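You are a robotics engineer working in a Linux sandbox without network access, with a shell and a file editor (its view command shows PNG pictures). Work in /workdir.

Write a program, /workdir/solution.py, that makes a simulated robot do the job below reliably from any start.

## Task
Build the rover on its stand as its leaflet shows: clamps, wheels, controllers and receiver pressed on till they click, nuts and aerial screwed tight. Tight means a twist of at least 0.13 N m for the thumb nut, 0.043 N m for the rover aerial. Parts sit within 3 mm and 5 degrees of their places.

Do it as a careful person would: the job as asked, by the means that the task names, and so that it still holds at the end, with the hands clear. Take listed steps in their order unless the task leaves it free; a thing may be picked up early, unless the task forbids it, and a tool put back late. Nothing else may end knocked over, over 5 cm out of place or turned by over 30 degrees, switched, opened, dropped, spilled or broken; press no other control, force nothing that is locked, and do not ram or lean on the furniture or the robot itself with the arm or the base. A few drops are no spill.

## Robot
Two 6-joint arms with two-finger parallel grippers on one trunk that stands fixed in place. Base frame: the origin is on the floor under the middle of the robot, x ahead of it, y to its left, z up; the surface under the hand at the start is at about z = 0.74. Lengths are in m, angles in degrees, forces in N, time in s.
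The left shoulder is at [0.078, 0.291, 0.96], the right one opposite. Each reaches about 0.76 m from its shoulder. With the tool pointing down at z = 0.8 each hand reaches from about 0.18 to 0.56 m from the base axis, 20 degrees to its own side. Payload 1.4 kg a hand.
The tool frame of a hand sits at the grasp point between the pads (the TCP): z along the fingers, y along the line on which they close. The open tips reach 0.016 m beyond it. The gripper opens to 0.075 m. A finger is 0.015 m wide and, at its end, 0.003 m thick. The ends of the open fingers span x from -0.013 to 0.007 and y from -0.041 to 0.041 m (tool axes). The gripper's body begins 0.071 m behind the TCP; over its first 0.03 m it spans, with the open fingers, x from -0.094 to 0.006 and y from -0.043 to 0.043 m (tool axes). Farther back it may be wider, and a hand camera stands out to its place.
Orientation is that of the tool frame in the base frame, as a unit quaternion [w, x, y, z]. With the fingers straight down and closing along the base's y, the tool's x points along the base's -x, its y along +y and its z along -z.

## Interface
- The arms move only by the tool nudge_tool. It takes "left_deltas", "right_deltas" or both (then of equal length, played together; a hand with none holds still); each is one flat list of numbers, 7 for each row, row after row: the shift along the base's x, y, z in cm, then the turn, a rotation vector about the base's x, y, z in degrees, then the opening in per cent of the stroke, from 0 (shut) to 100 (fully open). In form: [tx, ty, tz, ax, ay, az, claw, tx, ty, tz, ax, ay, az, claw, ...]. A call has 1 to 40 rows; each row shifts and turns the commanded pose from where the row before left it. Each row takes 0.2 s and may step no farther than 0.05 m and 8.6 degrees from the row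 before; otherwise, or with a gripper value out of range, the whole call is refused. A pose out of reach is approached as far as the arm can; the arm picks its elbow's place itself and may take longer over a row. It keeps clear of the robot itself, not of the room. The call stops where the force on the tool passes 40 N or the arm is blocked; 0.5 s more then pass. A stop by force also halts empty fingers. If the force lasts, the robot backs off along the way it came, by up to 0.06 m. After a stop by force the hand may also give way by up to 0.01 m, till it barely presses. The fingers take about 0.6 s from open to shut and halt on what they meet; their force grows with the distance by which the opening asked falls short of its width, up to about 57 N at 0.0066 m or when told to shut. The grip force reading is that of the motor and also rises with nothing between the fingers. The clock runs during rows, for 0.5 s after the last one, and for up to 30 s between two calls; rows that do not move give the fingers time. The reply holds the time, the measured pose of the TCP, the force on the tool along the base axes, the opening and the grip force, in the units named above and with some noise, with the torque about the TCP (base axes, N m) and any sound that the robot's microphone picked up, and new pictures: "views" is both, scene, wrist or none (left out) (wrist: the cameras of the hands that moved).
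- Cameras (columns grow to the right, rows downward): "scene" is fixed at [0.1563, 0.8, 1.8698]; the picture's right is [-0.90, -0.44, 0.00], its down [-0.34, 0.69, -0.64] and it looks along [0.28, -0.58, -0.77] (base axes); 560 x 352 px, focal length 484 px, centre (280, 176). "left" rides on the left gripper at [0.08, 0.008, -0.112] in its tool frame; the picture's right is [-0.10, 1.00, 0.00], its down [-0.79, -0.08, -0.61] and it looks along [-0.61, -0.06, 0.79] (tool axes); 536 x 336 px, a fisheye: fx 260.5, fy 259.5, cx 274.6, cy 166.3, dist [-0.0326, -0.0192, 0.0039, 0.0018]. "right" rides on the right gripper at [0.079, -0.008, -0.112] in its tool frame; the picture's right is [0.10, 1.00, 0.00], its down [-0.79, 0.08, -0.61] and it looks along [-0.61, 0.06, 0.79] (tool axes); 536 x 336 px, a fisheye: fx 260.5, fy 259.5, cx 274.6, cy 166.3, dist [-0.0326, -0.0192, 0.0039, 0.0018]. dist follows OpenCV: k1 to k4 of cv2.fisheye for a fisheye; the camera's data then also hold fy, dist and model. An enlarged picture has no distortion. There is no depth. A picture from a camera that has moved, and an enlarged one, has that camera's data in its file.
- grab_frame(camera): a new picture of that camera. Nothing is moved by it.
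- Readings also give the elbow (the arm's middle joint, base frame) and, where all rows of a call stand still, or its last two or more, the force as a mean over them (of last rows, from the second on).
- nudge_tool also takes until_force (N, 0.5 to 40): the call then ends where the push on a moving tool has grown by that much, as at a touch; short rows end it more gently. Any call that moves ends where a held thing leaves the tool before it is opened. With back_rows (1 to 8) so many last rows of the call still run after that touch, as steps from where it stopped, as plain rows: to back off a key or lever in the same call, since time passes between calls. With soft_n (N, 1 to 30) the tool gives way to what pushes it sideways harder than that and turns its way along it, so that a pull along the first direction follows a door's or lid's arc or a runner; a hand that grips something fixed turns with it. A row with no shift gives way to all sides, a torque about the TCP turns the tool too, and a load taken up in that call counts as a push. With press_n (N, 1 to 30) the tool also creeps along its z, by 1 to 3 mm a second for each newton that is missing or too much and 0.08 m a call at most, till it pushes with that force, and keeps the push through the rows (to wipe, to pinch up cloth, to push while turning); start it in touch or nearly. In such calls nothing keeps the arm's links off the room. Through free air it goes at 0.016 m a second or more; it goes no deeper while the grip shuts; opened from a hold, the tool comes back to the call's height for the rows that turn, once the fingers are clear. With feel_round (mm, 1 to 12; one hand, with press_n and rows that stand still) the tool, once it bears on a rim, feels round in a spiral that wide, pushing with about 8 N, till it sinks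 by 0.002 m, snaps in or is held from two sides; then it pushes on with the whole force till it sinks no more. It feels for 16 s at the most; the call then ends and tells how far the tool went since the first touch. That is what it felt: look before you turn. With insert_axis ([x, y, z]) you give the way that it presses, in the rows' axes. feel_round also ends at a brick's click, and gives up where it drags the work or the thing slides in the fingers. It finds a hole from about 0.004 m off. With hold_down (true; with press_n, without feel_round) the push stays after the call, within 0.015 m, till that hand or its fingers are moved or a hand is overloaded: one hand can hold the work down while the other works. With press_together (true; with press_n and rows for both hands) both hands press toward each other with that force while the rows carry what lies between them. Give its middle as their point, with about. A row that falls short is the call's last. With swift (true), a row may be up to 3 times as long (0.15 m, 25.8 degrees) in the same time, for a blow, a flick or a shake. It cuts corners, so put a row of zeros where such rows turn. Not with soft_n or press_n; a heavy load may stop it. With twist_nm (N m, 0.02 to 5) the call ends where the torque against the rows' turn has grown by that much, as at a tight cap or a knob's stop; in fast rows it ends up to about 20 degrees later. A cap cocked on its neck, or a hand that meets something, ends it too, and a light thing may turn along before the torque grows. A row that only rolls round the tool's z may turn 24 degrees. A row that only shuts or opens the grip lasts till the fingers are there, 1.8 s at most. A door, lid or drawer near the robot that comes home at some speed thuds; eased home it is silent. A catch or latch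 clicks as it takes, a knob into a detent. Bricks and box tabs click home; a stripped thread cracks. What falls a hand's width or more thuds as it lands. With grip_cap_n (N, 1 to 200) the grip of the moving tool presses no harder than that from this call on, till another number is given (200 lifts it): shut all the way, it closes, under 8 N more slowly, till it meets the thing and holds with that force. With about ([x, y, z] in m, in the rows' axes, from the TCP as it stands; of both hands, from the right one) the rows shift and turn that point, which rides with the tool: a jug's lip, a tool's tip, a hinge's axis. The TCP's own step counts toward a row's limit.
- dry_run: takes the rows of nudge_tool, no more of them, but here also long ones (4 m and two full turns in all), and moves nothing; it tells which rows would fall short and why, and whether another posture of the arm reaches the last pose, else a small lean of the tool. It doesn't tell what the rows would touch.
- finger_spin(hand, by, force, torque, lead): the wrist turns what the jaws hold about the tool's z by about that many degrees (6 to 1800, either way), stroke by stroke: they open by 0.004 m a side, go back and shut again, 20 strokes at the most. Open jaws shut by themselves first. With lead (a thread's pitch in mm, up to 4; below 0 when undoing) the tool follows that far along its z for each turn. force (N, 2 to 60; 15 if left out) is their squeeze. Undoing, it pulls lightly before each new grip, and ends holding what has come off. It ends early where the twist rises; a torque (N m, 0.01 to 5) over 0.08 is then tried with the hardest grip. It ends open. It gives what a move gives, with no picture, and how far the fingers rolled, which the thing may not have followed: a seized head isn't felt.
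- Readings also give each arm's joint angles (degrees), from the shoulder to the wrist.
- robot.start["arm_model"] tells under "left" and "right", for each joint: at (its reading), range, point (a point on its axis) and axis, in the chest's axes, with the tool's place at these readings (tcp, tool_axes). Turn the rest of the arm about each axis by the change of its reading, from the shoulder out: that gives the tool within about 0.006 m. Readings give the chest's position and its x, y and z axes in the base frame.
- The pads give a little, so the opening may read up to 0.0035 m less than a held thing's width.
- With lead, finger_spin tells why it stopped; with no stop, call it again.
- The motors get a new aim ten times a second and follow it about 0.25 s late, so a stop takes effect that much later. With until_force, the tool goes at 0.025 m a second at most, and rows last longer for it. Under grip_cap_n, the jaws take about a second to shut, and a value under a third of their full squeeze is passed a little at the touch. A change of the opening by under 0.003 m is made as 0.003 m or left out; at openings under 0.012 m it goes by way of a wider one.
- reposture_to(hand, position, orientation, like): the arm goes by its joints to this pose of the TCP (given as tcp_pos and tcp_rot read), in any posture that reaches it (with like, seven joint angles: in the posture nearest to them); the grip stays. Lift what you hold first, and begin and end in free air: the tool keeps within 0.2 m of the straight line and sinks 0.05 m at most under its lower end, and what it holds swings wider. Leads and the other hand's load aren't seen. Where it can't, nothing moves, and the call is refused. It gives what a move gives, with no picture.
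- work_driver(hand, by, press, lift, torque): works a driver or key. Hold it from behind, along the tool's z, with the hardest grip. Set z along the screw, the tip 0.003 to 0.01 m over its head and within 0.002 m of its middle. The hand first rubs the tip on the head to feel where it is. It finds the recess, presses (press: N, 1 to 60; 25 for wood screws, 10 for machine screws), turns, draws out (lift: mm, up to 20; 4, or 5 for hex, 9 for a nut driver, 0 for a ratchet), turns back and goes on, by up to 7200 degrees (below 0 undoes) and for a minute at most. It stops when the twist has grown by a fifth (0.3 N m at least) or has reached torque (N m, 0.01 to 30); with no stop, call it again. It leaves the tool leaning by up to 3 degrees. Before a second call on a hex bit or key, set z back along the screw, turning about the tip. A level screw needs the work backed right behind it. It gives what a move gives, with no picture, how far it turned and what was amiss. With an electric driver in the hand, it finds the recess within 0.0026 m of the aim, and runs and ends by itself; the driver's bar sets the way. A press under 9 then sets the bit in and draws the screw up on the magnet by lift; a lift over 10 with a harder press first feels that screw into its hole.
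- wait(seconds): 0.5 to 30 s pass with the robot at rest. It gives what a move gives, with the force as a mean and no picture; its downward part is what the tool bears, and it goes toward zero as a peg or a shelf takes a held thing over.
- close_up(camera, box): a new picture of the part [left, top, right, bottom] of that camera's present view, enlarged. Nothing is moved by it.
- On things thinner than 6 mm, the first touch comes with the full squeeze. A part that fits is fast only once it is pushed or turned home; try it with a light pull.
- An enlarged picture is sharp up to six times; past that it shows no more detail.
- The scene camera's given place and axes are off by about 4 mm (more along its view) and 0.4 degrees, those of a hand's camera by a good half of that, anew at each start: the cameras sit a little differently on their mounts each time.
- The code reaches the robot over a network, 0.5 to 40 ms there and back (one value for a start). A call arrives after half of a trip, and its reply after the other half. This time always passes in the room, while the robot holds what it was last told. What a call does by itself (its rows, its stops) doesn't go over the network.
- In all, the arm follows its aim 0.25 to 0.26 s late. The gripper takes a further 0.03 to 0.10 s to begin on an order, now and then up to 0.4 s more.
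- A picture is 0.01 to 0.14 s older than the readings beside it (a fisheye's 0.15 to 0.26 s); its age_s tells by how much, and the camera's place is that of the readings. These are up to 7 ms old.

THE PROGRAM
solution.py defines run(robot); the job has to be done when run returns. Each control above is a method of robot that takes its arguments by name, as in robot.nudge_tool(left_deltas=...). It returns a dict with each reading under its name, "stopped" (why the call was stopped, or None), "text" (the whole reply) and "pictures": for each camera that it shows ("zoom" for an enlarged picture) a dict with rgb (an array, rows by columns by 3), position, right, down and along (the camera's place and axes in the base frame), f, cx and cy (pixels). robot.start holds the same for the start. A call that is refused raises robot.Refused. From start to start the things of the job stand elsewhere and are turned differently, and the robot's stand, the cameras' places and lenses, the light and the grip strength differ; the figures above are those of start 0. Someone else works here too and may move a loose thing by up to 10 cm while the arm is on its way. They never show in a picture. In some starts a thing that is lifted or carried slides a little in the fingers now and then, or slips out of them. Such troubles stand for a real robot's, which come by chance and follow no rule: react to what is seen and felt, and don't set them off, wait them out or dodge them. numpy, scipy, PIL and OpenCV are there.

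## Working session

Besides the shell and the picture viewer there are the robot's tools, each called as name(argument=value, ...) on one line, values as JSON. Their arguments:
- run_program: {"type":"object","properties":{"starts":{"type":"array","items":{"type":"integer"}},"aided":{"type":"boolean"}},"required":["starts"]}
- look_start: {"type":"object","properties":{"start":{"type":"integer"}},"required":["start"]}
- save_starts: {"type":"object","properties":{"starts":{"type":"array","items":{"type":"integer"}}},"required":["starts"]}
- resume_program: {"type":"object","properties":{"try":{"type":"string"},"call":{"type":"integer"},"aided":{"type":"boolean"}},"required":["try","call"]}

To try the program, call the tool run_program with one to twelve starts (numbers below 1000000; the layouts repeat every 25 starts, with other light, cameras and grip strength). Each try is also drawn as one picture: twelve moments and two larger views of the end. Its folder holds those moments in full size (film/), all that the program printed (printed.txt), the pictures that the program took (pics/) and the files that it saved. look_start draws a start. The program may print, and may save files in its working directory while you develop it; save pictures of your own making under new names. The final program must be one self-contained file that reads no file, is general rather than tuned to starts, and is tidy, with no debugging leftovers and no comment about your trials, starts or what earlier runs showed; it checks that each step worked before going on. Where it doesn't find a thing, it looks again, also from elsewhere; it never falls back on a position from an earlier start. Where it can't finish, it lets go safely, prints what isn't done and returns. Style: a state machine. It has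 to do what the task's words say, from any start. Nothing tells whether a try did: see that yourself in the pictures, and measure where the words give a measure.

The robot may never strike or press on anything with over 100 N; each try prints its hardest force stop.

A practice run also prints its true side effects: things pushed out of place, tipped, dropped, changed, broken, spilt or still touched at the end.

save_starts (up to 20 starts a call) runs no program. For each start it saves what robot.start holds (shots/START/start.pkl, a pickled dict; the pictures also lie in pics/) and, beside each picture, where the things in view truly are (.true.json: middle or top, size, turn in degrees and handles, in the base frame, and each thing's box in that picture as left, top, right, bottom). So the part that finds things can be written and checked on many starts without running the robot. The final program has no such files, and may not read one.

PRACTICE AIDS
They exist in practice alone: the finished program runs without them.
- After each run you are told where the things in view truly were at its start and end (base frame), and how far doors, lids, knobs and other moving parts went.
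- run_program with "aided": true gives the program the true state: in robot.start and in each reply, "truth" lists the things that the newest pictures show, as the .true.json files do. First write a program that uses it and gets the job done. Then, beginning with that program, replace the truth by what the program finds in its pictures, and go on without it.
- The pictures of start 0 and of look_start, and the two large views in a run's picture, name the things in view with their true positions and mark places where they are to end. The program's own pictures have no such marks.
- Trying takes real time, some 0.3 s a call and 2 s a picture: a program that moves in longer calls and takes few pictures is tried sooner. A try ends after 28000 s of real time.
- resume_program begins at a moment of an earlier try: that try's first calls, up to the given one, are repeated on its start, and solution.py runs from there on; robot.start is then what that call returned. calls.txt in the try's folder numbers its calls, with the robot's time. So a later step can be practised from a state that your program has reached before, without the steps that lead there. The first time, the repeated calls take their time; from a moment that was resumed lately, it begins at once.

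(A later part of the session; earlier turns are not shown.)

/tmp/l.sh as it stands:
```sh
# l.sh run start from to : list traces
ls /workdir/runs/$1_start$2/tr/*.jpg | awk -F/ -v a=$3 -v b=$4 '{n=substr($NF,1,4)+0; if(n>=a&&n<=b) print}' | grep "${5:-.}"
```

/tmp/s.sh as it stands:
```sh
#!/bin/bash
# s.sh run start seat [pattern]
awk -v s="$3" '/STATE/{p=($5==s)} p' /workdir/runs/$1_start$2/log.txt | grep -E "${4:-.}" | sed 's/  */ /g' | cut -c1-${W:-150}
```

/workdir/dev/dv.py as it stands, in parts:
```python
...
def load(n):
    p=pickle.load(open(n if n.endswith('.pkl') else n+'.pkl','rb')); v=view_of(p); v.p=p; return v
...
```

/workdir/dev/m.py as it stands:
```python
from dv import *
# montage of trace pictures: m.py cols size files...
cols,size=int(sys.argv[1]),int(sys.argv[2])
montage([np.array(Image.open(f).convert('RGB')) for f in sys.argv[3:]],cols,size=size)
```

```bash
cd /workdir; for s in 25 30; do echo == $s; W=170 /tmp/s.sh 025 $s 17 | head -70; done
```

```text
== 25
[647 1218s] STATE plan 17 aerial
[647 1218s] ROUTE left 12.2 staged 0.45 [501.14 348.31 745.85]
[647 1218s] STATE inspect 17 aerial
[649 1223s] see aerial found 0.66 sure 0.61 surprise 7.3 moved [ 0.03 -2.19 -0.28 -2.81 2.93 3.16]
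[649 1223s] STATE plan 17 aerial
[649 1223s] ROUTE left 12.2 staged 0.45 [498.33 351.25 749.01]
[649 1223s] STATE take 17 aerial
[652 1226s] see aerial found 0.67 sure 0.61 surprise 3.8 moved [ 0.02 -1.28 1.01 2.69 1.9 1.84]
[657 1232s] grip 11.8 for 12.2 [ 0.09 -0.01 0.25 -0.24 0.67 -0.2 ]
[660 1235s] see aerial found 0.84 sure 0.75 surprise 9.2 moved [-1.05 6.24 0.03 -2.38 0.39 -1.66]
[660 1235s] STATE stage 17 aerial
[662 1241s] see aerial found 0.82 sure 0.78 surprise 5.4 moved [-1.07 -0.35 0.06 -1.08 -0.2 -0.02]
[667 1248s] STATE plan 17 aerial
[667 1248s] ROUTE right 12.2 0.44 [438.46 69.07 742.24]
[667 1248s] STATE inspect 17 aerial
[670 1256s] see aerial found 0.82 sure 0.81 surprise 7.9 moved [ 0.4 0.35 -3.47 1.81 -4.38 -1.09]
[670 1256s] STATE plan 17 aerial
[670 1256s] ROUTE right 12.2 0.58 [440.27 64.68 738.91]
[670 1256s] STATE take 17 aerial
[673 1259s] see aerial found 0.86 sure 0.85 surprise 10.9 moved [-0.05 0.24 -1.09 -0.56 2.52 -2.24]
[675 1263s] grip 11.8 for 12.2 [ 0.06 0.04 -0.12 0.67 -0.48 -0.21]
[678 1266s] see aerial found 0.91 sure 0.78 surprise 10.1 moved [-3.69 -0.24 0.33 0.32 -3.7 0.71]
[678 1266s] STATE fit 17 aerial
[680 1269s] see aerial found 0.93 sure 0.89 surprise 2.3 moved [-1.52 1.57 0.2 -1.56 -1.46 0.1 ]
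[680 1269s] see chassis found 0.68 sure 0.0 surprise 2.7 moved [-0.04 -0.09 0.16 -0.78 0.78 0.02]
[680 1269s] see deck found 0.71 sure 0.52 surprise 1.7 moved [-0.1 -0.1 -0.05 0.01 -0.27 0.1 ]
[680 1269s] aim 32.84 [-1.06 -3.15 0. ] room 39.89 12.69
[682 1271s] see aerial found 0.94 sure 0.89 surprise 0.7 moved [-0.66 0.66 0.11 -0.77 -0.72 0.27]
[682 1271s] see chassis found 0.64 sure 0.0 surprise 2.5 moved [-0.05 -0.03 0.11 0.11 0.97 -0.53]
[682 1271s] see deck found 0.68 sure 0.54 surprise 3.9 moved [-0.01 -0.12 -0.19 -0.08 -0.59 0.11]
[682 1271s] aim 10.51 [-1.27 -1.74 0. ] room 40.8 12.64
[685 1275s] advance 2.17 [ 0.94 -0.08 0. ]
[686 1276s] pushed (3,) 1.38 [ 0.37 -0.69 0. ]
[687 1278s] advance 2.78 [ 1.68 -0.09 0. ]
[688 1278s] pushed (3,) 1.38 [ 1.24 -0.65 0. ]
[693 1283s] advance 2.14 [0.51 0.86 0. ]
[694 1284s] pushed (3,) 0.86 [-0.15 -0.02 0. ]
[697 1286s] see aerial found 0.95 sure 0.9 surprise 0.4 moved [-0.24 0.37 0.09 -0.52 -0.35 0.29]
[697 1286s] see chassis found 0.66 sure 0.0 surprise 1.3 moved [-0.04 -0.04 0.01 0.23 0.12 -0.62]
[697 1286s] see deck found 0.7 sure 0.49 surprise 3.3 moved [ 0.01 -0.09 -0.15 -0.1 -0.58 0.03]
[697 1286s] aim 2.49 [-0.98 0.54 0. ] room 41.37 12.3
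[702 1291s] advance 2.62 [-0.07 0.05 0. ]
[703 1292s] pushed (3,) 2.32 [-0.19 -0.32 0. ]
[706 1295s] advance 2.62 [1.57 0.24 0. ]
[707 1296s] pushed (3,) 1.51 [1.16 0.12 0. ]
[709 1298s] advance 2.83 [-0.39 -0.19 0. ]
[710 1299s] advance 2.6 [0.27 0. 0. ]
[711 1300s] pushed (3,) 1.21 [-0.2 -0.36 0. ]
[714 1302s] see aerial found 0.95 sure 0.89 surprise 0.2 moved [-0.3 0.28 0.1 -0.12 -0.28 -0.29]
[714 1302s] see chassis found 0.67 sure 0.0 surprise 2.4 moved [-0.06 -0.03 0.06 0.34 0.16 -0.78]
[714 1302s] see deck found 0.69 sure 0.52 surprise 5.0 moved [ 0.04 -0.15 0.01 0.25 -0.67 -0.11]
[714 1302s] aim 2.48 [-1.55 0.19 0. ] room 41.66 12.67
[719 1307s] advance 2.47 [ 0.49 -0.69 0. ]
[720 1308s] pushed (3,) 1.88 [ 0.1 -2.01 0. ]
[725 1312s] advance 2.92 [-0. 1.13 0. ]
[726 1313s] pushed (3,) 1.21 [-0.87 1.11 0. ]
[727 1315s] advance 2.51 [0.81 1.22 0. ]
[728 1316s] pushed (3,) 1.41 [-0.03 1.07 0. ]
[733 1320s] advance 2.27 [-0.32 -0.24 0. ]
[734 1321s] pushed (3,) 1.17 [-0.84 -0.4 0. ]
[737 1323s] see aerial found 0.93 sure 0.87 surprise 0.5 moved [-0.08 0.06 0.1 -0.01 -0.41 0.42]
[737 1323s] see chassis found 0.7 sure 0.0 surprise 2.4 moved [-0.07 -0.09 0.03 0.71 0.04 -0.48]
[737 1323s] see deck found 0.81 sure 0.7 surprise 5.4 moved [ 0.14 -0.2 0.03 0.1 -0.6 -0.18]
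[737 1323s] aim 2.42 [-3.1 0.21 0. ] room 41.95 12.81
[741 1327s] advance 2.87 [0.19 0.67 0. ]
[742 1328s] pushed (3,) 1.97 [-0.34 0.12 0. ]
[747 1332s] advance 2.73 [-0.28 0.86 0. ]
[748 1334s] pushed (3,) 1.62 [-1.32 0.87 0. ]
[750 1336s] advance 2.69 [-0.23 -0.4 0. ]
[751 1337s] pushed (3,) -0.87 [-2.98 -1.8 0. ]
== 30
[493 954s] STATE plan 17 aerial
[493 954s] ROUTE right 12.2 0.53 [479.21 223.35 742.95]
[493 954s] STATE inspect 17 aerial
[495 960s] see aerial found 0.78 sure 0.72 surprise 7.4 moved [ 1.6 -1.05 0.28 -1.88 -4.6 2.19]
[495 960s] STATE plan 17 aerial
[495 960s] ROUTE right 12.2 0.48 [477.33 218.75 745.14]
[495 960s] STATE take 17 aerial
[498 963s] see aerial found 0.88 sure 0.81 surprise 6.4 moved [-3.37 2.5 0.55 -0.39 -0.13 2.53]
[501 968s] grip 11.9 for 12.2 [-0.06 -0.05 0.08 -0.95 0.87 -0.71]
[504 971s] see aerial found 0.91 sure 0.87 surprise 7.8 moved [-3.97 2.54 0.12 -0.89 -1.62 -2.13]
[504 971s] STATE fit 17 aerial
[506 976s] see aerial found 0.95 sure 0.9 surprise 0.3 moved [-0.5 0.53 -0.02 0.03 0.07 -0.11]
[506 976s] see chassis found 0.61 sure 0.0 surprise 4.8 moved [ 0.11 0.05 1.45 1. 2.62 -0.1 ]
[506 976s] see deck found 0.66 sure 0.41 surprise 1.6 moved [-0.04 -0.15 -0.03 -0.03 -0.21 0.11]
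[506 976s] aim 32.03 [-1.9 -4.54 0. ] room 53.24 14.11
[508 979s] see aerial found 0.95 sure 0.91 surprise 0.6 moved [ 0.5 -0.72 -0.07 0.86 0.62 0.18]
[508 979s] see chassis found 0.64 sure 0.0 surprise 3.1 moved [ 0.34 -0.27 1.11 0.29 1.65 -0.1 ]
[508 979s] see deck found 0.56 sure 0.47 surprise 1.3 moved [-0.01 0.03 -0.04 0.27 -0.3 0.13]
[508 979s] aim 7.15 [-0.48 1.47 0. ] room 53.4 13.05
[511 983s] advance 1.98 [-0.09 -0.09 0. ]
[512 984s] advance 2.2 [0.34 0.02 0. ]
[513 985s] pushed (3,) -1.93 [-2.41 -2.29 0. ]
[516 987s] see aerial found 0.92 sure 0.86 surprise 1.5 moved [ 0.36 -1.47 -0.09 1.25 0.18 -0.38]
[516 987s] see chassis found 0.58 sure 0.0 surprise 2.6 moved [ 0.22 -0.88 0.17 1.68 1.92 -1.16]
[516 987s] see deck found 0.68 sure 0.64 surprise 0.8 moved [-0.02 -0.03 -0.12 -0.23 -0.12 0.03]
[516 987s] aim -0.85 [-1.27 -1.18 0. ] room 53.81 12.71
[517 990s] TEXT heard: pop
[520 995s] STATE check 17 aerial
[521 995s] see chassis found 0.81 sure 0.0 surprise 37.0 moved [ 0.22 -0.17 -0.85 0.86 0.04 0.22]
[521 995s] see deck found 0.89 sure 0.62 surprise 6.3 moved [-0.05 0.01 -0.6 0.05 0.5 0.16]
[521 995s] see aerial found 0.87 sure 0.85 surprise 6.3 moved [ 0.11 1.09 0.05 1.12 -0.09 -0.28]
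[521 995s] MISFIT aerial [ 1.12 -0.06 2.01] 1.1 0.85
[521 995s] STATE fasten 17 aerial
[523 1000s] see chassis found 0.59 sure 0.0 surprise 1.0 moved [-0.04 0.41 -0.29 -0.67 -1.43 1.48]
[523 1000s] see deck found 0.63 sure 0.52 surprise 1.9 moved [-0.09 -0.07 -0.08 0.1 -0.31 0.14]
[524 1003s] ARC right 8 49.78 2.01
[526 1008s] stroke grip 10 w 12.1 at [-0.28 -0.15 -0.18] end 14 15 [ 0.45 -0.34 0.02 -0.05 1.06 -0.78] T [0.01 0.02 0.09] None
[528 1013s] left 801.41
[531 1018s] stroke grip 10 w 12.4 at [ 0.05 -0.72 0.41] end 14 15 [ 0.27 -0.5 0.24 0.42 -0.27 0.38] T [0.06 0.05 0.08] None
[533 1023s] left 696.41
[535 1028s] stroke grip 10 w 12.1 at [0.51 1.58 1.55] end 14 15 [ 0.31 -0.4 0.23 1.25 -0.56 1.03] T [ 0.03 -0.01 0.01] None
[537 1033s] left 591.41
[540 1038s] stroke grip 10 w 12.2 at [ 0.09 -1.21 -2.85] end 14 15 [ 0.56 -0.23 0.19 0.07 0.01 -3.36] T [0.05 0.02 0.09] None
[542 1043s] left 486.41
[545 1049s] stroke grip 10 w 12.1 at [ 0.34 -1.46 -0.14] end 14 15 [ 0.26 -0.01 0.7 -0.04 -0.19 -0.79] T [0.11 0.03 0.11] None
[547 1054s] left 381.41
[551 1060s] stroke grip 28 w 11.9 at [-0.29 -1.91 0.06] end 14 15 [ 0.34 -0.09 0.47 -0.23 0.72 -1.68] T [ 0.07 -0.01 0.1 ] None
[553 1066s] left 276.41
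[555 1074s] stroke grip 28 w 11.9 at [ 0.1 -0.05 0.26] end 14 15 [ 0.15 -0.56 0.45 0.72 0.94 -0.25] T [0.11 0. 0.09] None
[557 1079s] left 171.41
[559 1086s] stroke grip 28 w 11.9 at [ 0.21 1.15 -0.47] end 14 15 [ 0.1 -0.65 0.47 0.78 0.33 -0.69] T [0.04 0.05 0.05] None
[561 1091s] left 66.41
[564 1098s] stroke grip 28 w 11.7 at [ 0.06 -1.66 1.4 ] end 14 15 [ 0.3 -0.18 0.48 0.33 -0.19 0.53] T [-0.02 -0.1 0.05] None
[566 1103s] left -38.59
[568 1111s] stroke grip 28 w 11.9 at [-0.21 1.39 0.14] end 14 15 [ 0.37 -0.15 0.33 1.06 -0.18 -0.01] T [ 0.1 -0.01 0.08] None
[570 1116s] left -143.59
[573 1120s] ! nudge_tool stopped: stopped in row 4 (right hand): the torque grew by the amount asked; the commanded pose is now the measured one
[573 1120s] stroke grip 28 w 11.7 at [ 0.47 -0.76 0.78] end 3 15 [ 0.27 -0.52 -0.4 -0.25 0.05 0.45] T [-0.01 0. -0.06] stopped in row 4 (right hand): the torque grew by t
[576 1123s] left -166.09
[580 1126s] ! nudge_tool stopped: stopped in row 2 (right hand): the torque grew by the amount asked; the commanded pose is now the measured one
[580 1126s] stroke grip 28 w 12.1 at [ 0.11 -0.87 -0.62] end 0 15 [-0.02 0.13 -3.02 -0.48 -0.02 -1.44] T [ 0.02 -0.07 -0.07] stopped in row 2 (right hand): the torque gre
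[583 1129s] left -181.09
[584 1131s] STATE check 17 aerial
[585 1131s] see chassis found 0.58 sure 0.0 surprise 3.1 moved [ 0.42 -0.3 1.08 0.98 0.79 -0.26]
[585 1131s] see deck found 0.57 sure 0.46 surprise 4.3 moved [-0.03 -0.1 -0.13 0.18 -0.43 0.27]
[585 1131s] see aerial found 0.83 sure 0.81 surprise 1.2 moved [ 0.34 -0.02 0.21 0.48 -0.39 -0.72]
[585 1131s] MISFIT aerial [ 0.46 -0.41 -0.72] 0.35 0.81
[585 1131s] STATE accept 17 aerial
[585 1131s] STATE choose 17 aerial
```

```bash
cd /workdir; grep -h -B3 -A1 "heard" runs/025_start{25,28,30,31,35,36}/log.txt | grep -v "see " | grep -B2 -A1 -E "heard: (pop|thud|cr|cl)" | cut -c1-150 | head -120; grep -h "heard" runs/025_*/log.txt | sed 's/.*heard//' | sort | uniq -c
```

```text
--
[754 1338s]    aim -0.68 [-2.04 -1.63  0.  ] room 41.93 12.92
[755 1342s]    TEXT heard: pop
[758 1346s] STATE check 17 aerial
--
--
[516 987s]    aim -0.85 [-1.27 -1.18  0.  ] room 53.81 12.71
[517 990s]    TEXT heard: pop
[520 995s] STATE check 17 aerial
      2 : pop
     50 : snap
```

```bash
cd /workdir; python dev/m.py 4 400 $(/tmp/l.sh 025 25 649 700 aerial) $(/tmp/l.sh 025 30 495 521 aerial) | head; /tmp/l.sh 025 25 649 700 aerial; /tmp/l.sh 025 30 495 521 aerial
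```

```text
/workdir/runs/025_start25/tr/0649_aerial.jpg
/workdir/runs/025_start25/tr/0652_aerial.jpg
/workdir/runs/025_start25/tr/0660_aerial.jpg
/workdir/runs/025_start25/tr/0662_aerial.jpg
/workdir/runs/025_start25/tr/0670_aerial.jpg
/workdir/runs/025_start25/tr/0673_aerial.jpg
/workdir/runs/025_start25/tr/0678_aerial.jpg
/workdir/runs/025_start25/tr/0680_aerial.jpg
/workdir/runs/025_start25/tr/0682_aerial.jpg
/workdir/runs/025_start25/tr/0697_aerial.jpg
/workdir/runs/025_start30/tr/0495_aerial.jpg
/workdir/runs/025_start30/tr/0498_aerial.jpg
/workdir/runs/025_start30/tr/0504_aerial.jpg
/workdir/runs/025_start30/tr/0506_aerial.jpg
/workdir/runs/025_start30/tr/0508_aerial.jpg
/workdir/runs/025_start30/tr/0516_aerial.jpg
/workdir/runs/025_start30/tr/0521_aerial.jpg
```

View /tmp/a.png

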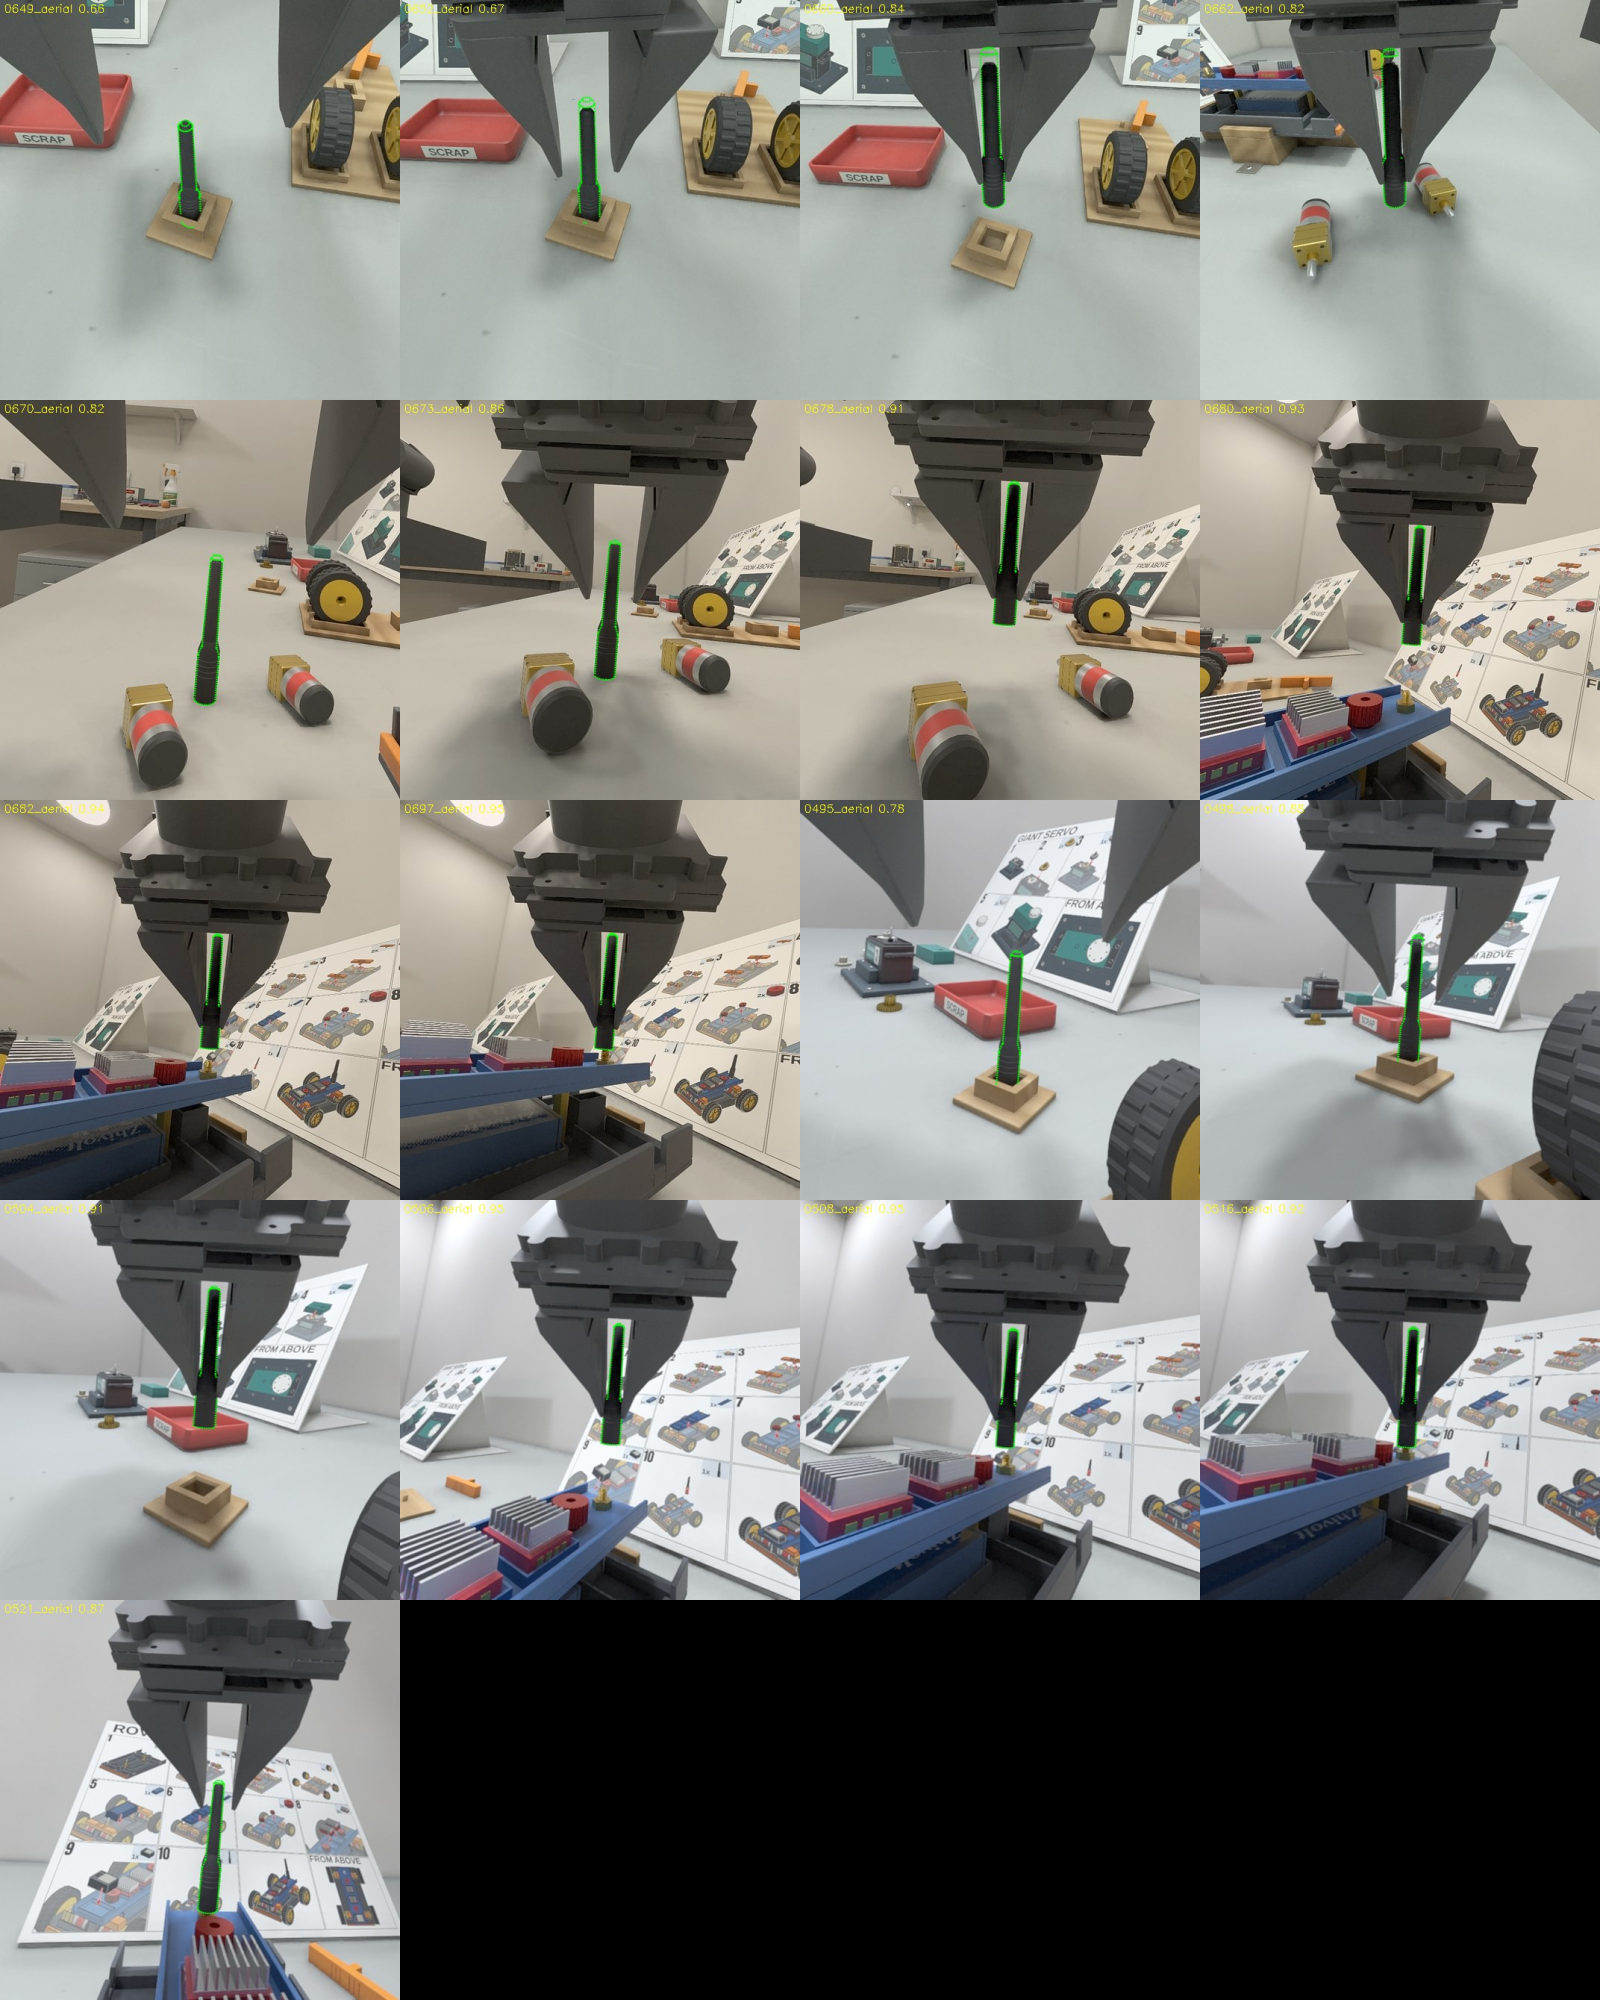

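```bash
cd /workdir; ls shots | head -30; python - <<'E'
import json,glob
for f in sorted(glob.glob('shots/[0-3]/pics/*scene*.true.json')):
    d=json.load(open(f))
    for t in (d if isinstance(d,list) else d.get('things',d)):
        if any(k in str(t.get('name')) for k in ('aerial','holder','receiver','nut')): print(f,t)
E
W=200 /tmp/s.sh 025 25 17 | sed -n 70,100p; sed -n 1,179p src/a_geometry.py | grep -n "def " 
```

```text
0
1
10
11
2
3
4
5
6
7
8
9
shots/0/pics/000_scene.true.json {'name': 'thumb nut', 'centre': [0.476, 0.163, 0.746], 'size': [0.02, 0.02, 0.013], 'yaw': -152.0, 'tilt': 0, 'foot_top_z': [0.74, 0.753], 'box': [273, 239, 281, 247]}
shots/0/pics/000_scene.true.json {'name': 'thumb nut', 'centre': [0.356, -0.375, 0.746], 'size': [0.02, 0.02, 0.013], 'yaw': -65.0, 'tilt': 0, 'foot_top_z': [0.74, 0.753]}
shots/1/pics/000_scene.true.json {'name': 'thumb nut', 'centre': [0.425, 0.236, 0.746], 'size': [0.02, 0.02, 0.013], 'yaw': 87.0, 'tilt': 0, 'foot_top_z': [0.74, 0.753], 'box': [246, 235, 253, 243]}
shots/1/pics/000_scene.true.json {'name': 'thumb nut', 'centre': [0.611, -0.23, 0.746], 'size': [0.02, 0.02, 0.013], 'yaw': 81.0, 'tilt': 0, 'foot_top_z': [0.74, 0.753], 'box': [276, 97, 282, 103]}
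shots/2/pics/000_scene.true.json {'name': 'thumb nut', 'centre': [0.459, 0.425, 0.746], 'size': [0.02, 0.02, 0.013], 'yaw': 83.0, 'tilt': 0, 'foot_top_z': [0.74, 0.753], 'box': [85, 117, 94, 126]}
shots/2/pics/000_scene.true.json {'name': 'thumb nut', 'centre': [0.422, -0.401, 0.746], 'size': [0.02, 0.02, 0.013], 'yaw': -178.0, 'tilt': 0, 'foot_top_z': [0.74, 0.753], 'box': [366, 288, 375, 297]}
shots/3/pics/000_scene.true.json {'name': 'thumb nut', 'centre': [0.412, 0.044, 0.746], 'size': [0.02, 0.02, 0.013], 'yaw': 41.0, 'tilt': 0, 'foot_top_z': [0.74, 0.753], 'box': [286, 210, 293, 218]}
shots/3/pics/000_scene.true.json {'name': 'thumb nut', 'centre': [0.671, -0.315, 0.746], 'size': [0.02, 0.02, 0.013], 'yaw': 86.0, 'tilt': 0, 'foot_top_z': [0.74, 0.753], 'box': [260, 123, 266, 129]}
[751 1337s] pushed (3,) -0.87 [-2.98 -1.8 0. ]
[754 1338s] see aerial found 0.95 sure 0.91 surprise 0.0 moved [ 0.05 -0.1 0.06 -0.04 -0. -0.17]
[754 1338s] see chassis found 0.7 sure 0.0 surprise 1.1 moved [-0.05 -0.03 -0.08 0.34 -0.85 -0.13]
[754 1338s] see deck found 0.84 sure 0.64 surprise 5.9 moved [ 0.1 -0.22 -0. 0.26 -0.62 -0.13]
[754 1338s] aim -0.68 [-2.04 -1.63 0. ] room 41.93 12.92
[755 1342s] TEXT heard: pop
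[758 1346s] STATE check 17 aerial
[759 1346s] see chassis found 0.84 sure 0.0 surprise 22.9 moved [ 0.08 0.05 -0.69 0.37 -0.43 0.81]
[759 1346s] see deck found 0.86 sure 0.49 surprise 3.9 moved [-0.06 -0.06 -0.43 0.33 0.3 0.11]
[759 1346s] see aerial found 0.46 sure 0.07 surprise 15.4 moved [ 0.38 0.1 0.08 0.14 -2.14 5.57]
[759 1346s] see aerial found 0.47 sure 0.13 surprise 8.8 moved [ 1.38 0.93 -0.22 -0.39 -4.29 -0.63]
[759 1346s] see aerial found 0.51 sure 0.08 surprise 24.2 moved [ -0.09 9.66 1.9 -10.62 12.63 16.79]
[761 1351s] see chassis found 0.8 sure 0.0 surprise 33.6 moved [ 0.04 0.3 -0.73 0.6 -0.15 0.78]
[761 1351s] see deck found 0.91 sure 0.75 surprise 1.5 moved [-0.11 -0.02 -0.19 0.29 0.06 0.05]
[761 1351s] see aerial found 0.32 sure 0.02 surprise 7.3 moved [-1.07 -1.1 -0.02 0.02 -0.21 -7.79]
[761 1351s] see aerial found 0.27 sure 0.01 surprise 7.5 moved [-2.92 0.84 0.2 1.5 -3.44 0.71]
[761 1351s] see aerial found 0.49 sure 0.07 surprise 46.8 moved [13.05 22.07 1.42 17.53 18.1 16.53]
[763 1355s] see chassis found 0.67 sure 0.0 surprise 11.8 moved [ 0.04 0.33 -0.18 0.1 1. 0.84]
[763 1355s] see deck found 0.79 sure 0.56 surprise 2.3 moved [-0.03 -0.12 -0.24 0.12 -0.26 0.19]
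[763 1355s] see aerial found 0.23 sure 0.04 surprise 5.3 moved [ 0.39 0.36 -0.04 0.06 -0.09 -7.99]
[763 1355s] see aerial found 0.3 sure 0.06 surprise 26.5 moved [-0.29 1.21 -0. -7.45 1.78 -0.54]
[763 1355s] see aerial found 0.63 sure 0.15 surprise 32.2 moved [12.03 25.9 -1.84 1.85 0.17 21.72]
[765 1362s] see chassis found 0.81 sure 0.0 surprise 39.3 moved [ 0.14 0.04 -0.87 0.49 -0.16 0.74]
[765 1362s] see deck found 0.84 sure 0.61 surprise 0.9 moved [ 0. -0.04 -0.27 0.04 0.1 0.03]
[765 1362s] see aerial found 0.34 sure 0.16 surprise 104.4 moved [ 1.56 -0.67 0.07 -0.25 -5.81 2.42]
[765 1362s] see aerial found 0.43 sure 0.13 surprise 5.6 moved [ 0.48 -1.84 0.18 3.25 0.6 0.48]
[765 1362s] see aerial found 0.46 sure 0.19 surprise 23.0 moved [ 5.27 -1.04 2.09 6.51 13.1 18.47]
[768 1373s] see chassis found 0.79 sure 0.0 surprise 29.3 moved [ 0.01 -0.4 -0.64 0.87 -0.34 -0.15]
[768 1373s] see deck found 0.88 sure 0.63 surprise 0.9 moved [ 0.01 -0.05 -0.13 0.16 0.19 0.12]
[768 1373s] see aerial found 0.38 sure 0.05 surprise 11.6 moved [ 0.72 0.25 0.03 -1.17 -1.08 -7.06]
[768 1373s] see aerial found 0.48 sure 0.18 surprise 9.8 moved [ 4.82 3.11 0.18 -1.08 1.25 5.54]
26:def rx(a):
31:def ry(a):
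36:def rz(a):
41:def pose(R=None, p=(0, 0, 0)):
49:def shift(x=0.0, y=0.0, z=0.0):
54:def nudged(M, step):
61:def inv(M):
65:def move(M, points):
69:def turn_vector(R):
73:def turn_matrix(v):
77:def small_pose(x):
82:def six_numbers(M):
86:def carry_over(M):
92:def doubt(sigmas, frame=np.eye(4)):
98:def level(M):
103:def square_to(v):
108:def heading(v):
112:def wrap(a):
116:def tool_axes(yaw, lean, side=0.0):
128:def shoulder(hand):
132:def links(hand, q):
141:def forward(hand, q):
145:def inverse(hand, M, least_elbow=0.0):
164:def reachable(hand, M):
175:def joint_motions(hand, q, frame):
```

```bash
cd /workdir; W=170 /tmp/s.sh 025 36 17 | grep -v "see chassis\|see deck" | head -60; for s in 31 28 35; do echo == $s;  W=170 /tmp/s.sh 025 $s 17 | grep -v "see chassis\|see deck" | head -42; done
```

```text
[532 954s] STATE plan 17 aerial
[532 954s] ROUTE left 12.2 staged 0.37 [568.57 259.73 744.07]
[532 954s] STATE inspect 17 aerial
[535 963s] see clamp found 0.12 sure 0.0 surprise 15.9 moved [ 0.89 -0.46 -3.72 -22.19 20.22 -2.84]
[535 963s] see clamp found 0.02 sure 0.0 surprise 4.6 moved [ 0.04 0.17 1.51 -0.91 3.65 -0.91]
[535 963s] see aerial found 0.67 sure 0.63 surprise 31.0 moved [ -1.2 -1.37 0.1 -5.25 -10.01 3.77]
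[535 963s] STATE plan 17 aerial
[535 963s] ROUTE left 12.2 staged 0.35 [563.32 249.73 747.84]
[535 963s] STATE take 17 aerial
[538 967s] see aerial found 0.72 sure 0.64 surprise 1.3 moved [-0.09 2.15 0.05 0.31 -0.5 1.27]
[544 974s] grip 11.9 for 12.2 [ 0.09 0.2 -0.17 -1.06 0.14 -0.17]
[547 977s] see aerial found 0.77 sure 0.73 surprise 8.4 moved [-0.46 -7.13 -0.12 3.32 -0.64 -1.01]
[547 977s] STATE stage 17 aerial
[549 982s] see aerial found 0.82 sure 0.79 surprise 6.4 moved [ 1.42 0.4 0.14 0.86 -0.93 -1.48]
[554 989s] STATE plan 17 aerial
[554 989s] ROUTE right 12.2 0.33 [439.16 86.82 740.34]
[554 989s] STATE inspect 17 aerial
[557 998s] see wheel found 0.81 sure 0.71 surprise 1.0 moved [-0.67 -1.1 -1.55 -3.53 -2.08 1.16]
[557 998s] see aerial found 0.82 sure 0.79 surprise 2.9 moved [ 0.35 0.28 3.95 -1.77 1.68 0.76]
[557 998s] STATE plan 17 aerial
[557 998s] ROUTE right 12.2 0.33 [437.39 88.5 740.76]
[557 998s] STATE take 17 aerial
[560 1001s] see aerial found 0.84 sure 0.8 surprise 1.6 moved [ 0.17 0.28 1. 0.32 1.5 -0.36]
[562 1005s] grip 11.7 for 12.2 [ 0.01 0.39 -0.29 0.03 0.14 1.04]
[565 1008s] see aerial found 0.89 sure 0.79 surprise 7.3 moved [-6.65 -0.27 0.36 -0.07 -3.06 0.9 ]
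[565 1008s] STATE fit 17 aerial
[567 1012s] see aerial found 0.92 sure 0.8 surprise 0.6 moved [-0.78 1.04 0.11 -0.39 -0.56 0.17]
[567 1012s] aim 29.37 [-1.74 -1.72 0. ] room 54.82 10.5
[569 1014s] see aerial found 0.92 sure 0.77 surprise 0.3 moved [ 0.01 0.01 0.08 0.35 -0.01 0.27]
[569 1014s] aim 7.0 [-1.16 -0.86 0. ] room 54.97 11.1
[573 1019s] advance 2.74 [0.09 0.57 0. ]
[574 1020s] advance 1.54 [0.29 0.65 0. ]
[575 1021s] pushed (3,) -1.37 [-2.79 -1.18 0. ]
[578 1023s] see aerial found 0.93 sure 0.76 surprise 0.7 moved [-0.02 -0.15 0.08 -0.12 0.36 0.07]
[578 1023s] aim -0.8 [-1.82 -1.32 0. ] room 55.16 10.44
[582 1030s] STATE check 17 aerial
[583 1030s] see aerial found 0.84 sure 0.79 surprise 3.6 moved [-0.12 -0.39 0.3 -0.98 0.29 1.42]
[583 1030s] MISFIT aerial [-0.98 0.28 3.34] 0.41 0.79
[583 1030s] STATE fasten 17 aerial
[586 1038s] ARC right 7 44.0 3.34
[589 1042s] stroke grip 10 w 12.2 at [ 0.96 -0.56 -1.13] end 12 13 [ 0.53 -0.12 -0.19 -0.09 1.33 -1.91] T [ 0.1 -0.05 0.08] None
[591 1046s] left 1413.68
[595 1052s] stroke grip 10 w 12.6 at [-0.49 -0.85 -0.03] end 12 13 [ 0.26 0.22 0.27 -1.42 -0.61 -1.23] T [ 0.04 -0.09 0.05] None
[597 1056s] left 1323.68
[599 1060s] stroke grip 10 w 12.4 at [ 0.48 0.57 -2.45] end 12 13 [ 0.58 0.35 -0.11 -0.35 -1.19 -3.14] T [ 0.16 -0.09 0.09] None
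[601 1064s] left 1233.68
[603 1068s] stroke grip 10 w 12.6 at [ 0.97 -0.09 -3.98] end 12 13 [ 0.7 -0.06 -0.01 -0.56 -0.79 -4.02] T [0.06 0.13 0.09] None
[605 1072s] left 1143.68
[608 1078s] stroke grip 10 w 12.2 at [ 0.01 -2.03 -1.49] end 12 13 [ 0.83 -0.04 0.31 -1.21 0.25 -2.54] T [0.06 0.16 0.13] None
[610 1082s] left 1053.68
[612 1086s] stroke grip 10 w 12.2 at [ 0.66 0.37 -2.9 ] end 12 13 [ 0.67 -0.16 -0. -0.04 -2.31 -3.47] T [0.02 0.16 0.02] None
[614 1090s] left 963.68
[618 1096s] stroke grip 10 w 12.6 at [ 0.27 -1.78 -2.71] end 12 13 [ 0.56 0.02 0.07 0.1 -1.38 -3.82] T [ 0.17 -0.12 0.09] None
[620 1100s] left 873.68
[624 1106s] stroke grip 10 w 12.2 at [ 1.11 -0.74 -0.02] end 12 13 [ 0.41 -0.2 0.02 0.88 -1.13 -0.38] T [0.19 0.16 0.06] None
[626 1110s] left 783.68
[628 1114s] stroke grip 10 w 11.7 at [1.95 1.1 3.03] end 12 13 [ 0.36 -0.72 -0.19 2.08 -3.6 2.89] T [ 0.02 -0.05 0.02] None
[630 1119s] left 693.68
[633 1124s] stroke grip 10 w 12.2 at [ 0.51 -1.27 -1.29] end 12 13 [ 0.6 -0.25 0.11 -0.02 -2.2 -2.4 ] T [-0.01 -0.11 0.09] None
[635 1127s] left 603.68
== 31
[544 1044s] STATE plan 17 aerial
[544 1044s] ROUTE left 12.2 staged 0.27 [534.17 269.95 749.78]
[544 1044s] STATE inspect 17 aerial
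[547 1055s] see aerial found 0.68 sure 0.68 surprise 9.2 moved [-1.79 -5.6 -0.08 1.25 -0.14 -1.09]
[547 1055s] STATE plan 17 aerial
[547 1055s] ROUTE left 12.2 staged 0.27 [535.43 269.81 748.69]
[547 1055s] STATE take 17 aerial
[550 1060s] see aerial found 0.75 sure 0.71 surprise 6.0 moved [ 2.65 3.51 -0.84 -1.36 1.24 0.29]
[552 1064s] grip 11.9 for 12.2 [-0.01 0.47 0.19 -1.53 -0.11 -2.03]
[555 1067s] see aerial found 0.83 sure 0.79 surprise 9.4 moved [-0.99 1.75 0.06 -1.51 -0.72 -2.87]
[555 1067s] STATE stage 17 aerial
[557 1073s] see aerial found 0.8 sure 0.76 surprise 1.1 moved [ 1.61 -0.55 -0.04 0.09 0.38 -0.84]
[562 1080s] STATE plan 17 aerial
[562 1080s] ROUTE right 12.2 0.26 [439.93 45.76 739.15]
[562 1080s] STATE inspect 17 aerial
[565 1088s] see aerial found 0.78 sure 0.75 surprise 11.3 moved [ 0.63 0.82 1.02 -2.36 -2.96 -1.53]
[565 1088s] STATE plan 17 aerial
[565 1088s] ROUTE right 12.2 0.26 [437.57 42.8 738.47]
[565 1088s] STATE take 17 aerial
[568 1091s] see aerial found 0.82 sure 0.79 surprise 17.1 moved [ 0.16 0.72 0.52 -0.28 0.57 -3. ]
[572 1097s] grip 11.9 for 12.2 [ 0.1 0.1 -0.09 -0.33 -0.16 -2.88]
[575 1100s] see aerial found 0.78 sure 0.71 surprise 2.8 moved [ 0.78 -0.2 0.03 -0.19 -0.05 1.23]
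[575 1100s] STATE fit 17 aerial
[577 1105s] see aerial found 0.87 sure 0.8 surprise 15.1 moved [-2.09 3.54 -0.14 -2.98 -2.6 2.13]
[577 1105s] aim 34.91 [-3.6 -4.62 0. ] room 43.01 4.78
[579 1108s] see aerial found 0.87 sure 0.77 surprise 0.6 moved [-1.11 1.55 -0.22 -0.66 -0.33 0.15]
[579 1108s] aim 7.15 [-3.42 -0.42 0. ] room 45.32 5.57
[584 1115s] advance 4.61 [0.75 0.48 0. ]
[585 1116s] pushed (3,) 3.96 [0.72 0.79 0. ]
[587 1118s] advance 4.81 [0.59 1. 0. ]
[588 1119s] pushed (3,) 2.02 [1.12 0.36 0. ]
[589 1120s] advance -0.38 [ 1.76 -0.08 0. ]
[592 1122s] see aerial found 0.86 sure 0.71 surprise 1.6 moved [-1.11 1.67 -0.27 -0.38 0.2 0.62]
[592 1122s] aim 0.03 [ 2.59 -1.21 0. ] room 49.52 4.6
[596 1129s] STATE check 17 aerial
[597 1129s] see aerial found 0.45 sure 0.14 surprise 4.2 moved [-1.73 0.37 0.11 -0.44 0.1 -1.65]
[597 1129s] see aerial found 0.49 sure 0.25 surprise 28.1 moved [-1.85 0.3 0.35 2.53 7.37 2.02]
[597 1129s] see aerial found 0.53 sure 0.25 surprise 24.0 moved [ 2.2 0.17 -4.46 10.63 10.26 19.24]
[599 1133s] see aerial found 0.37 sure 0.1 surprise 0.6 moved [-0.24 0.29 -0.02 -0.25 -0.14 -1.73]
[599 1133s] see aerial found 0.35 sure 0.1 surprise 8.3 moved [-0.94 -0.56 0.26 -3.41 -0.64 -4.01]
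[599 1133s] see aerial found 0.44 sure 0.27 surprise 6.0 moved [11.6 9.01 0.92 4.43 -5.95 -2.32]
[601 1138s] see aerial found 0.3 sure 0.02 surprise 5.5 moved [-1.12 -0.94 -0.05 0.24 -0.48 -5.71]
== 28
[610 1102s] STATE plan 17 aerial
[610 1102s] ROUTE left 12.2 0.52 [529.24 407.86 743.15]
[610 1102s] STATE inspect 17 aerial
[612 1107s] see clamp found 0.0 sure 0.0 surprise 0.0 moved [0. 0. 0. 0. 0. 0.]
[612 1107s] see clamp found 0.0 sure 0.0 surprise 0.0 moved [0. 0. 0. 0. 0. 0.]
[612 1107s] see aerial found 0.83 sure 0.79 surprise 18.6 moved [-1.94 -2.2 -0.02 2.37 8.24 2.28]
[612 1107s] STATE plan 17 aerial
[612 1107s] ROUTE left 12.2 0.39 [531.6 416.1 745.42]
[612 1107s] STATE take 17 aerial
[615 1110s] see aerial found 0.79 sure 0.69 surprise 6.3 moved [ 1.72 0.91 -0.09 -1.74 3.6 -3.02]
[620 1117s] grip 11.8 for 12.2 [-0.11 0.03 0.17 0.25 1.43 0.33]
[623 1120s] see aerial found 0.89 sure 0.84 surprise 15.9 moved [ 4.63 6.82 0.06 -2.33 1.32 2.57]
[623 1120s] STATE fit 17 aerial
[625 1124s] see aerial found 0.93 sure 0.86 surprise 1.6 moved [ 0. 0.1 0.05 1.08 -0.32 0.1 ]
[625 1124s] aim 33.1 [ 3.16 -4.48 0. ] room 41.36 -8.72
[625 1124s] TROUBLE the aerial sits badly in the fingers
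[625 1124s] STATE recover 17 aerial
[628 1130s] see aerial found 0.91 sure 0.9 surprise 2.0 moved [-0.13 -0.34 -0.05 -0.13 0.8 -0.41]
[633 1138s] STATE plan 17 aerial
[633 1138s] ROUTE left 12.2 0.62 [538.09 417.09 753.26]
[633 1138s] STATE inspect 17 aerial
[635 1143s] see aerial found 0.24 sure 0.04 surprise 10.2 moved [ 0.18 0.67 -0.07 5.6 -2.64 7.15]
[637 1147s] see aerial found 0.18 sure 0.07 surprise 8.9 moved [ -0.7 -1.03 0.32 -10.27 0.73 -3.78]
[637 1147s] STATE search 17 aerial
[639 1149s] see round found 0.0 sure 0.0 surprise 0.0 moved [0. 0. 0. 0. 0. 0.]
[639 1149s] found aerial [543.11 414.4 746.29] 0.6
[639 1149s] STATE plan 17 aerial
[639 1149s] STATE drag 17 aerial
[641 1152s] see aerial found 0.63 sure 0.63 surprise 6.3 moved [ 0.29 0.19 2.17 -3.15 3.06 2.01]
[641 1152s] STATE plan 17 aerial
[641 1152s] ROUTE left 12.2 3.0 [539.96 417.46 748.01]
[641 1152s] STATE take 17 aerial
[644 1158s] see aerial found 0.65 sure 0.65 surprise 39.2 moved [-0.41 -0.13 -8.4 -3.64 -8.79 -2.26]
[650 1166s] grip 11.7 for 12.2 [-0.27 -1.74 0.2 2.49 -0.01 6.24]
[653 1169s] see aerial found 0.55 sure 0.55 surprise 15.9 moved [-0.06 -0.14 -1.88 1.17 -2.36 1. ]
[653 1169s] STATE fit 17 aerial
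[655 1177s] see aerial found 0.78 sure 0.75 surprise 28.4 moved [ 3.23 5.84 -0.31 -3.73 1.93 -5.21]
[655 1177s] aim 26.61 [-6.66 0. 0. ] room 48.85 17.67
[657 1180s] see aerial found 0.78 sure 0.78 surprise 12.1 moved [ 1.15 2.32 -0.16 -3.02 1.72 0.09]
[657 1180s] aim 6.9 [-4.08 1.04 0. ] room 48.95 15.79
[661 1185s] advance -3.18 [-0.4 -0.18 0. ]
[664 1187s] see aerial found 0.85 sure 0.82 surprise 7.3 moved [ 0.91 1.62 -0.15 -2.48 1.46 0.36]
== 35
[1317 1801s] STATE plan 17 aerial
[1317 1801s] ROUTE left 12.2 2.15 [574.48 321.08 744.57]
[1317 1801s] STATE inspect 17 aerial
[1319 1811s] see aerial found 0.82 sure 0.75 surprise 6.9 moved [-2.79 -1.73 -0.61 -3.03 -2.17 1.34]
[1319 1811s] STATE plan 17 aerial
[1319 1811s] ROUTE left 12.2 2.17 [571.45 318.92 745.91]
[1319 1811s] STATE take 17 aerial
[1322 1814s] see aerial found 0.79 sure 0.74 surprise 2.9 moved [ 1.67 -0.02 -0.28 -1.07 1.2 -3.46]
[1324 1818s] grip 12.0 for 12.2 [ 0.07 -0.12 -0.02 1.26 0.2 -1.07]
[1327 1821s] see aerial found 0.85 sure 0.77 surprise 9.9 moved [ 2.46 2.09 0.12 -1.01 0.25 2.63]
[1327 1821s] STATE fit 17 aerial
[1329 1825s] see aerial found 0.94 sure 0.77 surprise 7.2 moved [ 2.21 6.16 0.06 -0.79 0.57 -0.11]
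[1329 1825s] aim 31.56 [-0.22 -0.41 0. ] room 34.7 -5.42
[1329 1825s] TROUBLE the aerial sits badly in the fingers
[1329 1825s] STATE recover 17 aerial
[1332 1832s] see aerial found 0.92 sure 0.86 surprise 1.4 moved [ 0.47 0.46 -0.18 -0.79 0.87 -0.61]
[1337 1838s] STATE plan 17 aerial
[1337 1838s] ROUTE left 12.2 2.5 [572.81 321.2 753.57]
[1337 1838s] STATE inspect 17 aerial
[1339 1843s] see aerial found 0.27 sure 0.06 surprise 17.1 moved [ 2.87 2.25 -0.69 -10.57 -0.66 -6.72]
[1341 1847s] see aerial found 0.18 sure 0.07 surprise 8.5 moved [ 4.03 1.04 0.3 -5.44 5.57 -1.13]
[1341 1847s] STATE search 17 aerial
[1343 1849s] see round found 0.0 sure 0.0 surprise 0.0 moved [0. 0. 0. 0. 0. 0.]
[1343 1849s] found holder [571.13 316.66 740.13] 0.29
[1343 1849s] STATE plan 17 aerial
[1343 1849s] ROUTE left 12.2 2.5 [571.15 316.65 742.83]
[1343 1849s] STATE inspect 17 aerial
[1345 1852s] see holder found 0.65 sure 0.63 surprise 11.0 moved [-0.16 -0.78 -0.09 -3.1 -0.71 2.5 ]
[1345 1852s] see aerial found 0.31 sure 0.07 surprise 3.2 moved [-2.51 0.31 -1.69 -0.94 5.51 -1.78]
[1347 1856s] see aerial found 0.27 sure 0.06 surprise 19.4 moved [ -2.03 -5.99 3.55 -15.76 -13.39 -4.32]
[1347 1856s] STATE search 17 aerial
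[1349 1858s] see round found 0.0 sure 0.0 surprise 0.0 moved [0. 0. 0. 0. 0. 0.]
[1349 1858s] found aerial [504.04 316.53 739.92] 0.32
[1349 1858s] STATE plan 17 aerial
[1349 1858s] ROUTE left 12.2 2.49 [504.04 316.53 739.92]
[1349 1858s] STATE inspect 17 aerial
[1351 1864s] see aerial found 0.27 sure 0.04 surprise 25.9 moved [ 0.41 0.58 -0.05 7.84 -14.87 -3.98]
[1353 1869s] see aerial found 0.41 sure 0.24 surprise 4.1 moved [ 0.23 0.03 -0.22 -15.34 -1.88 -0.02]
[1353 1869s] STATE search 17 aerial
[1355 1871s] see round found 0.0 sure 0.0 surprise 0.0 moved [0. 0. 0. 0. 0. 0.]
[1355 1871s] found holder [570.96 316.69 740.15] 0.29
[1355 1871s] STATE plan 17 aerial
```

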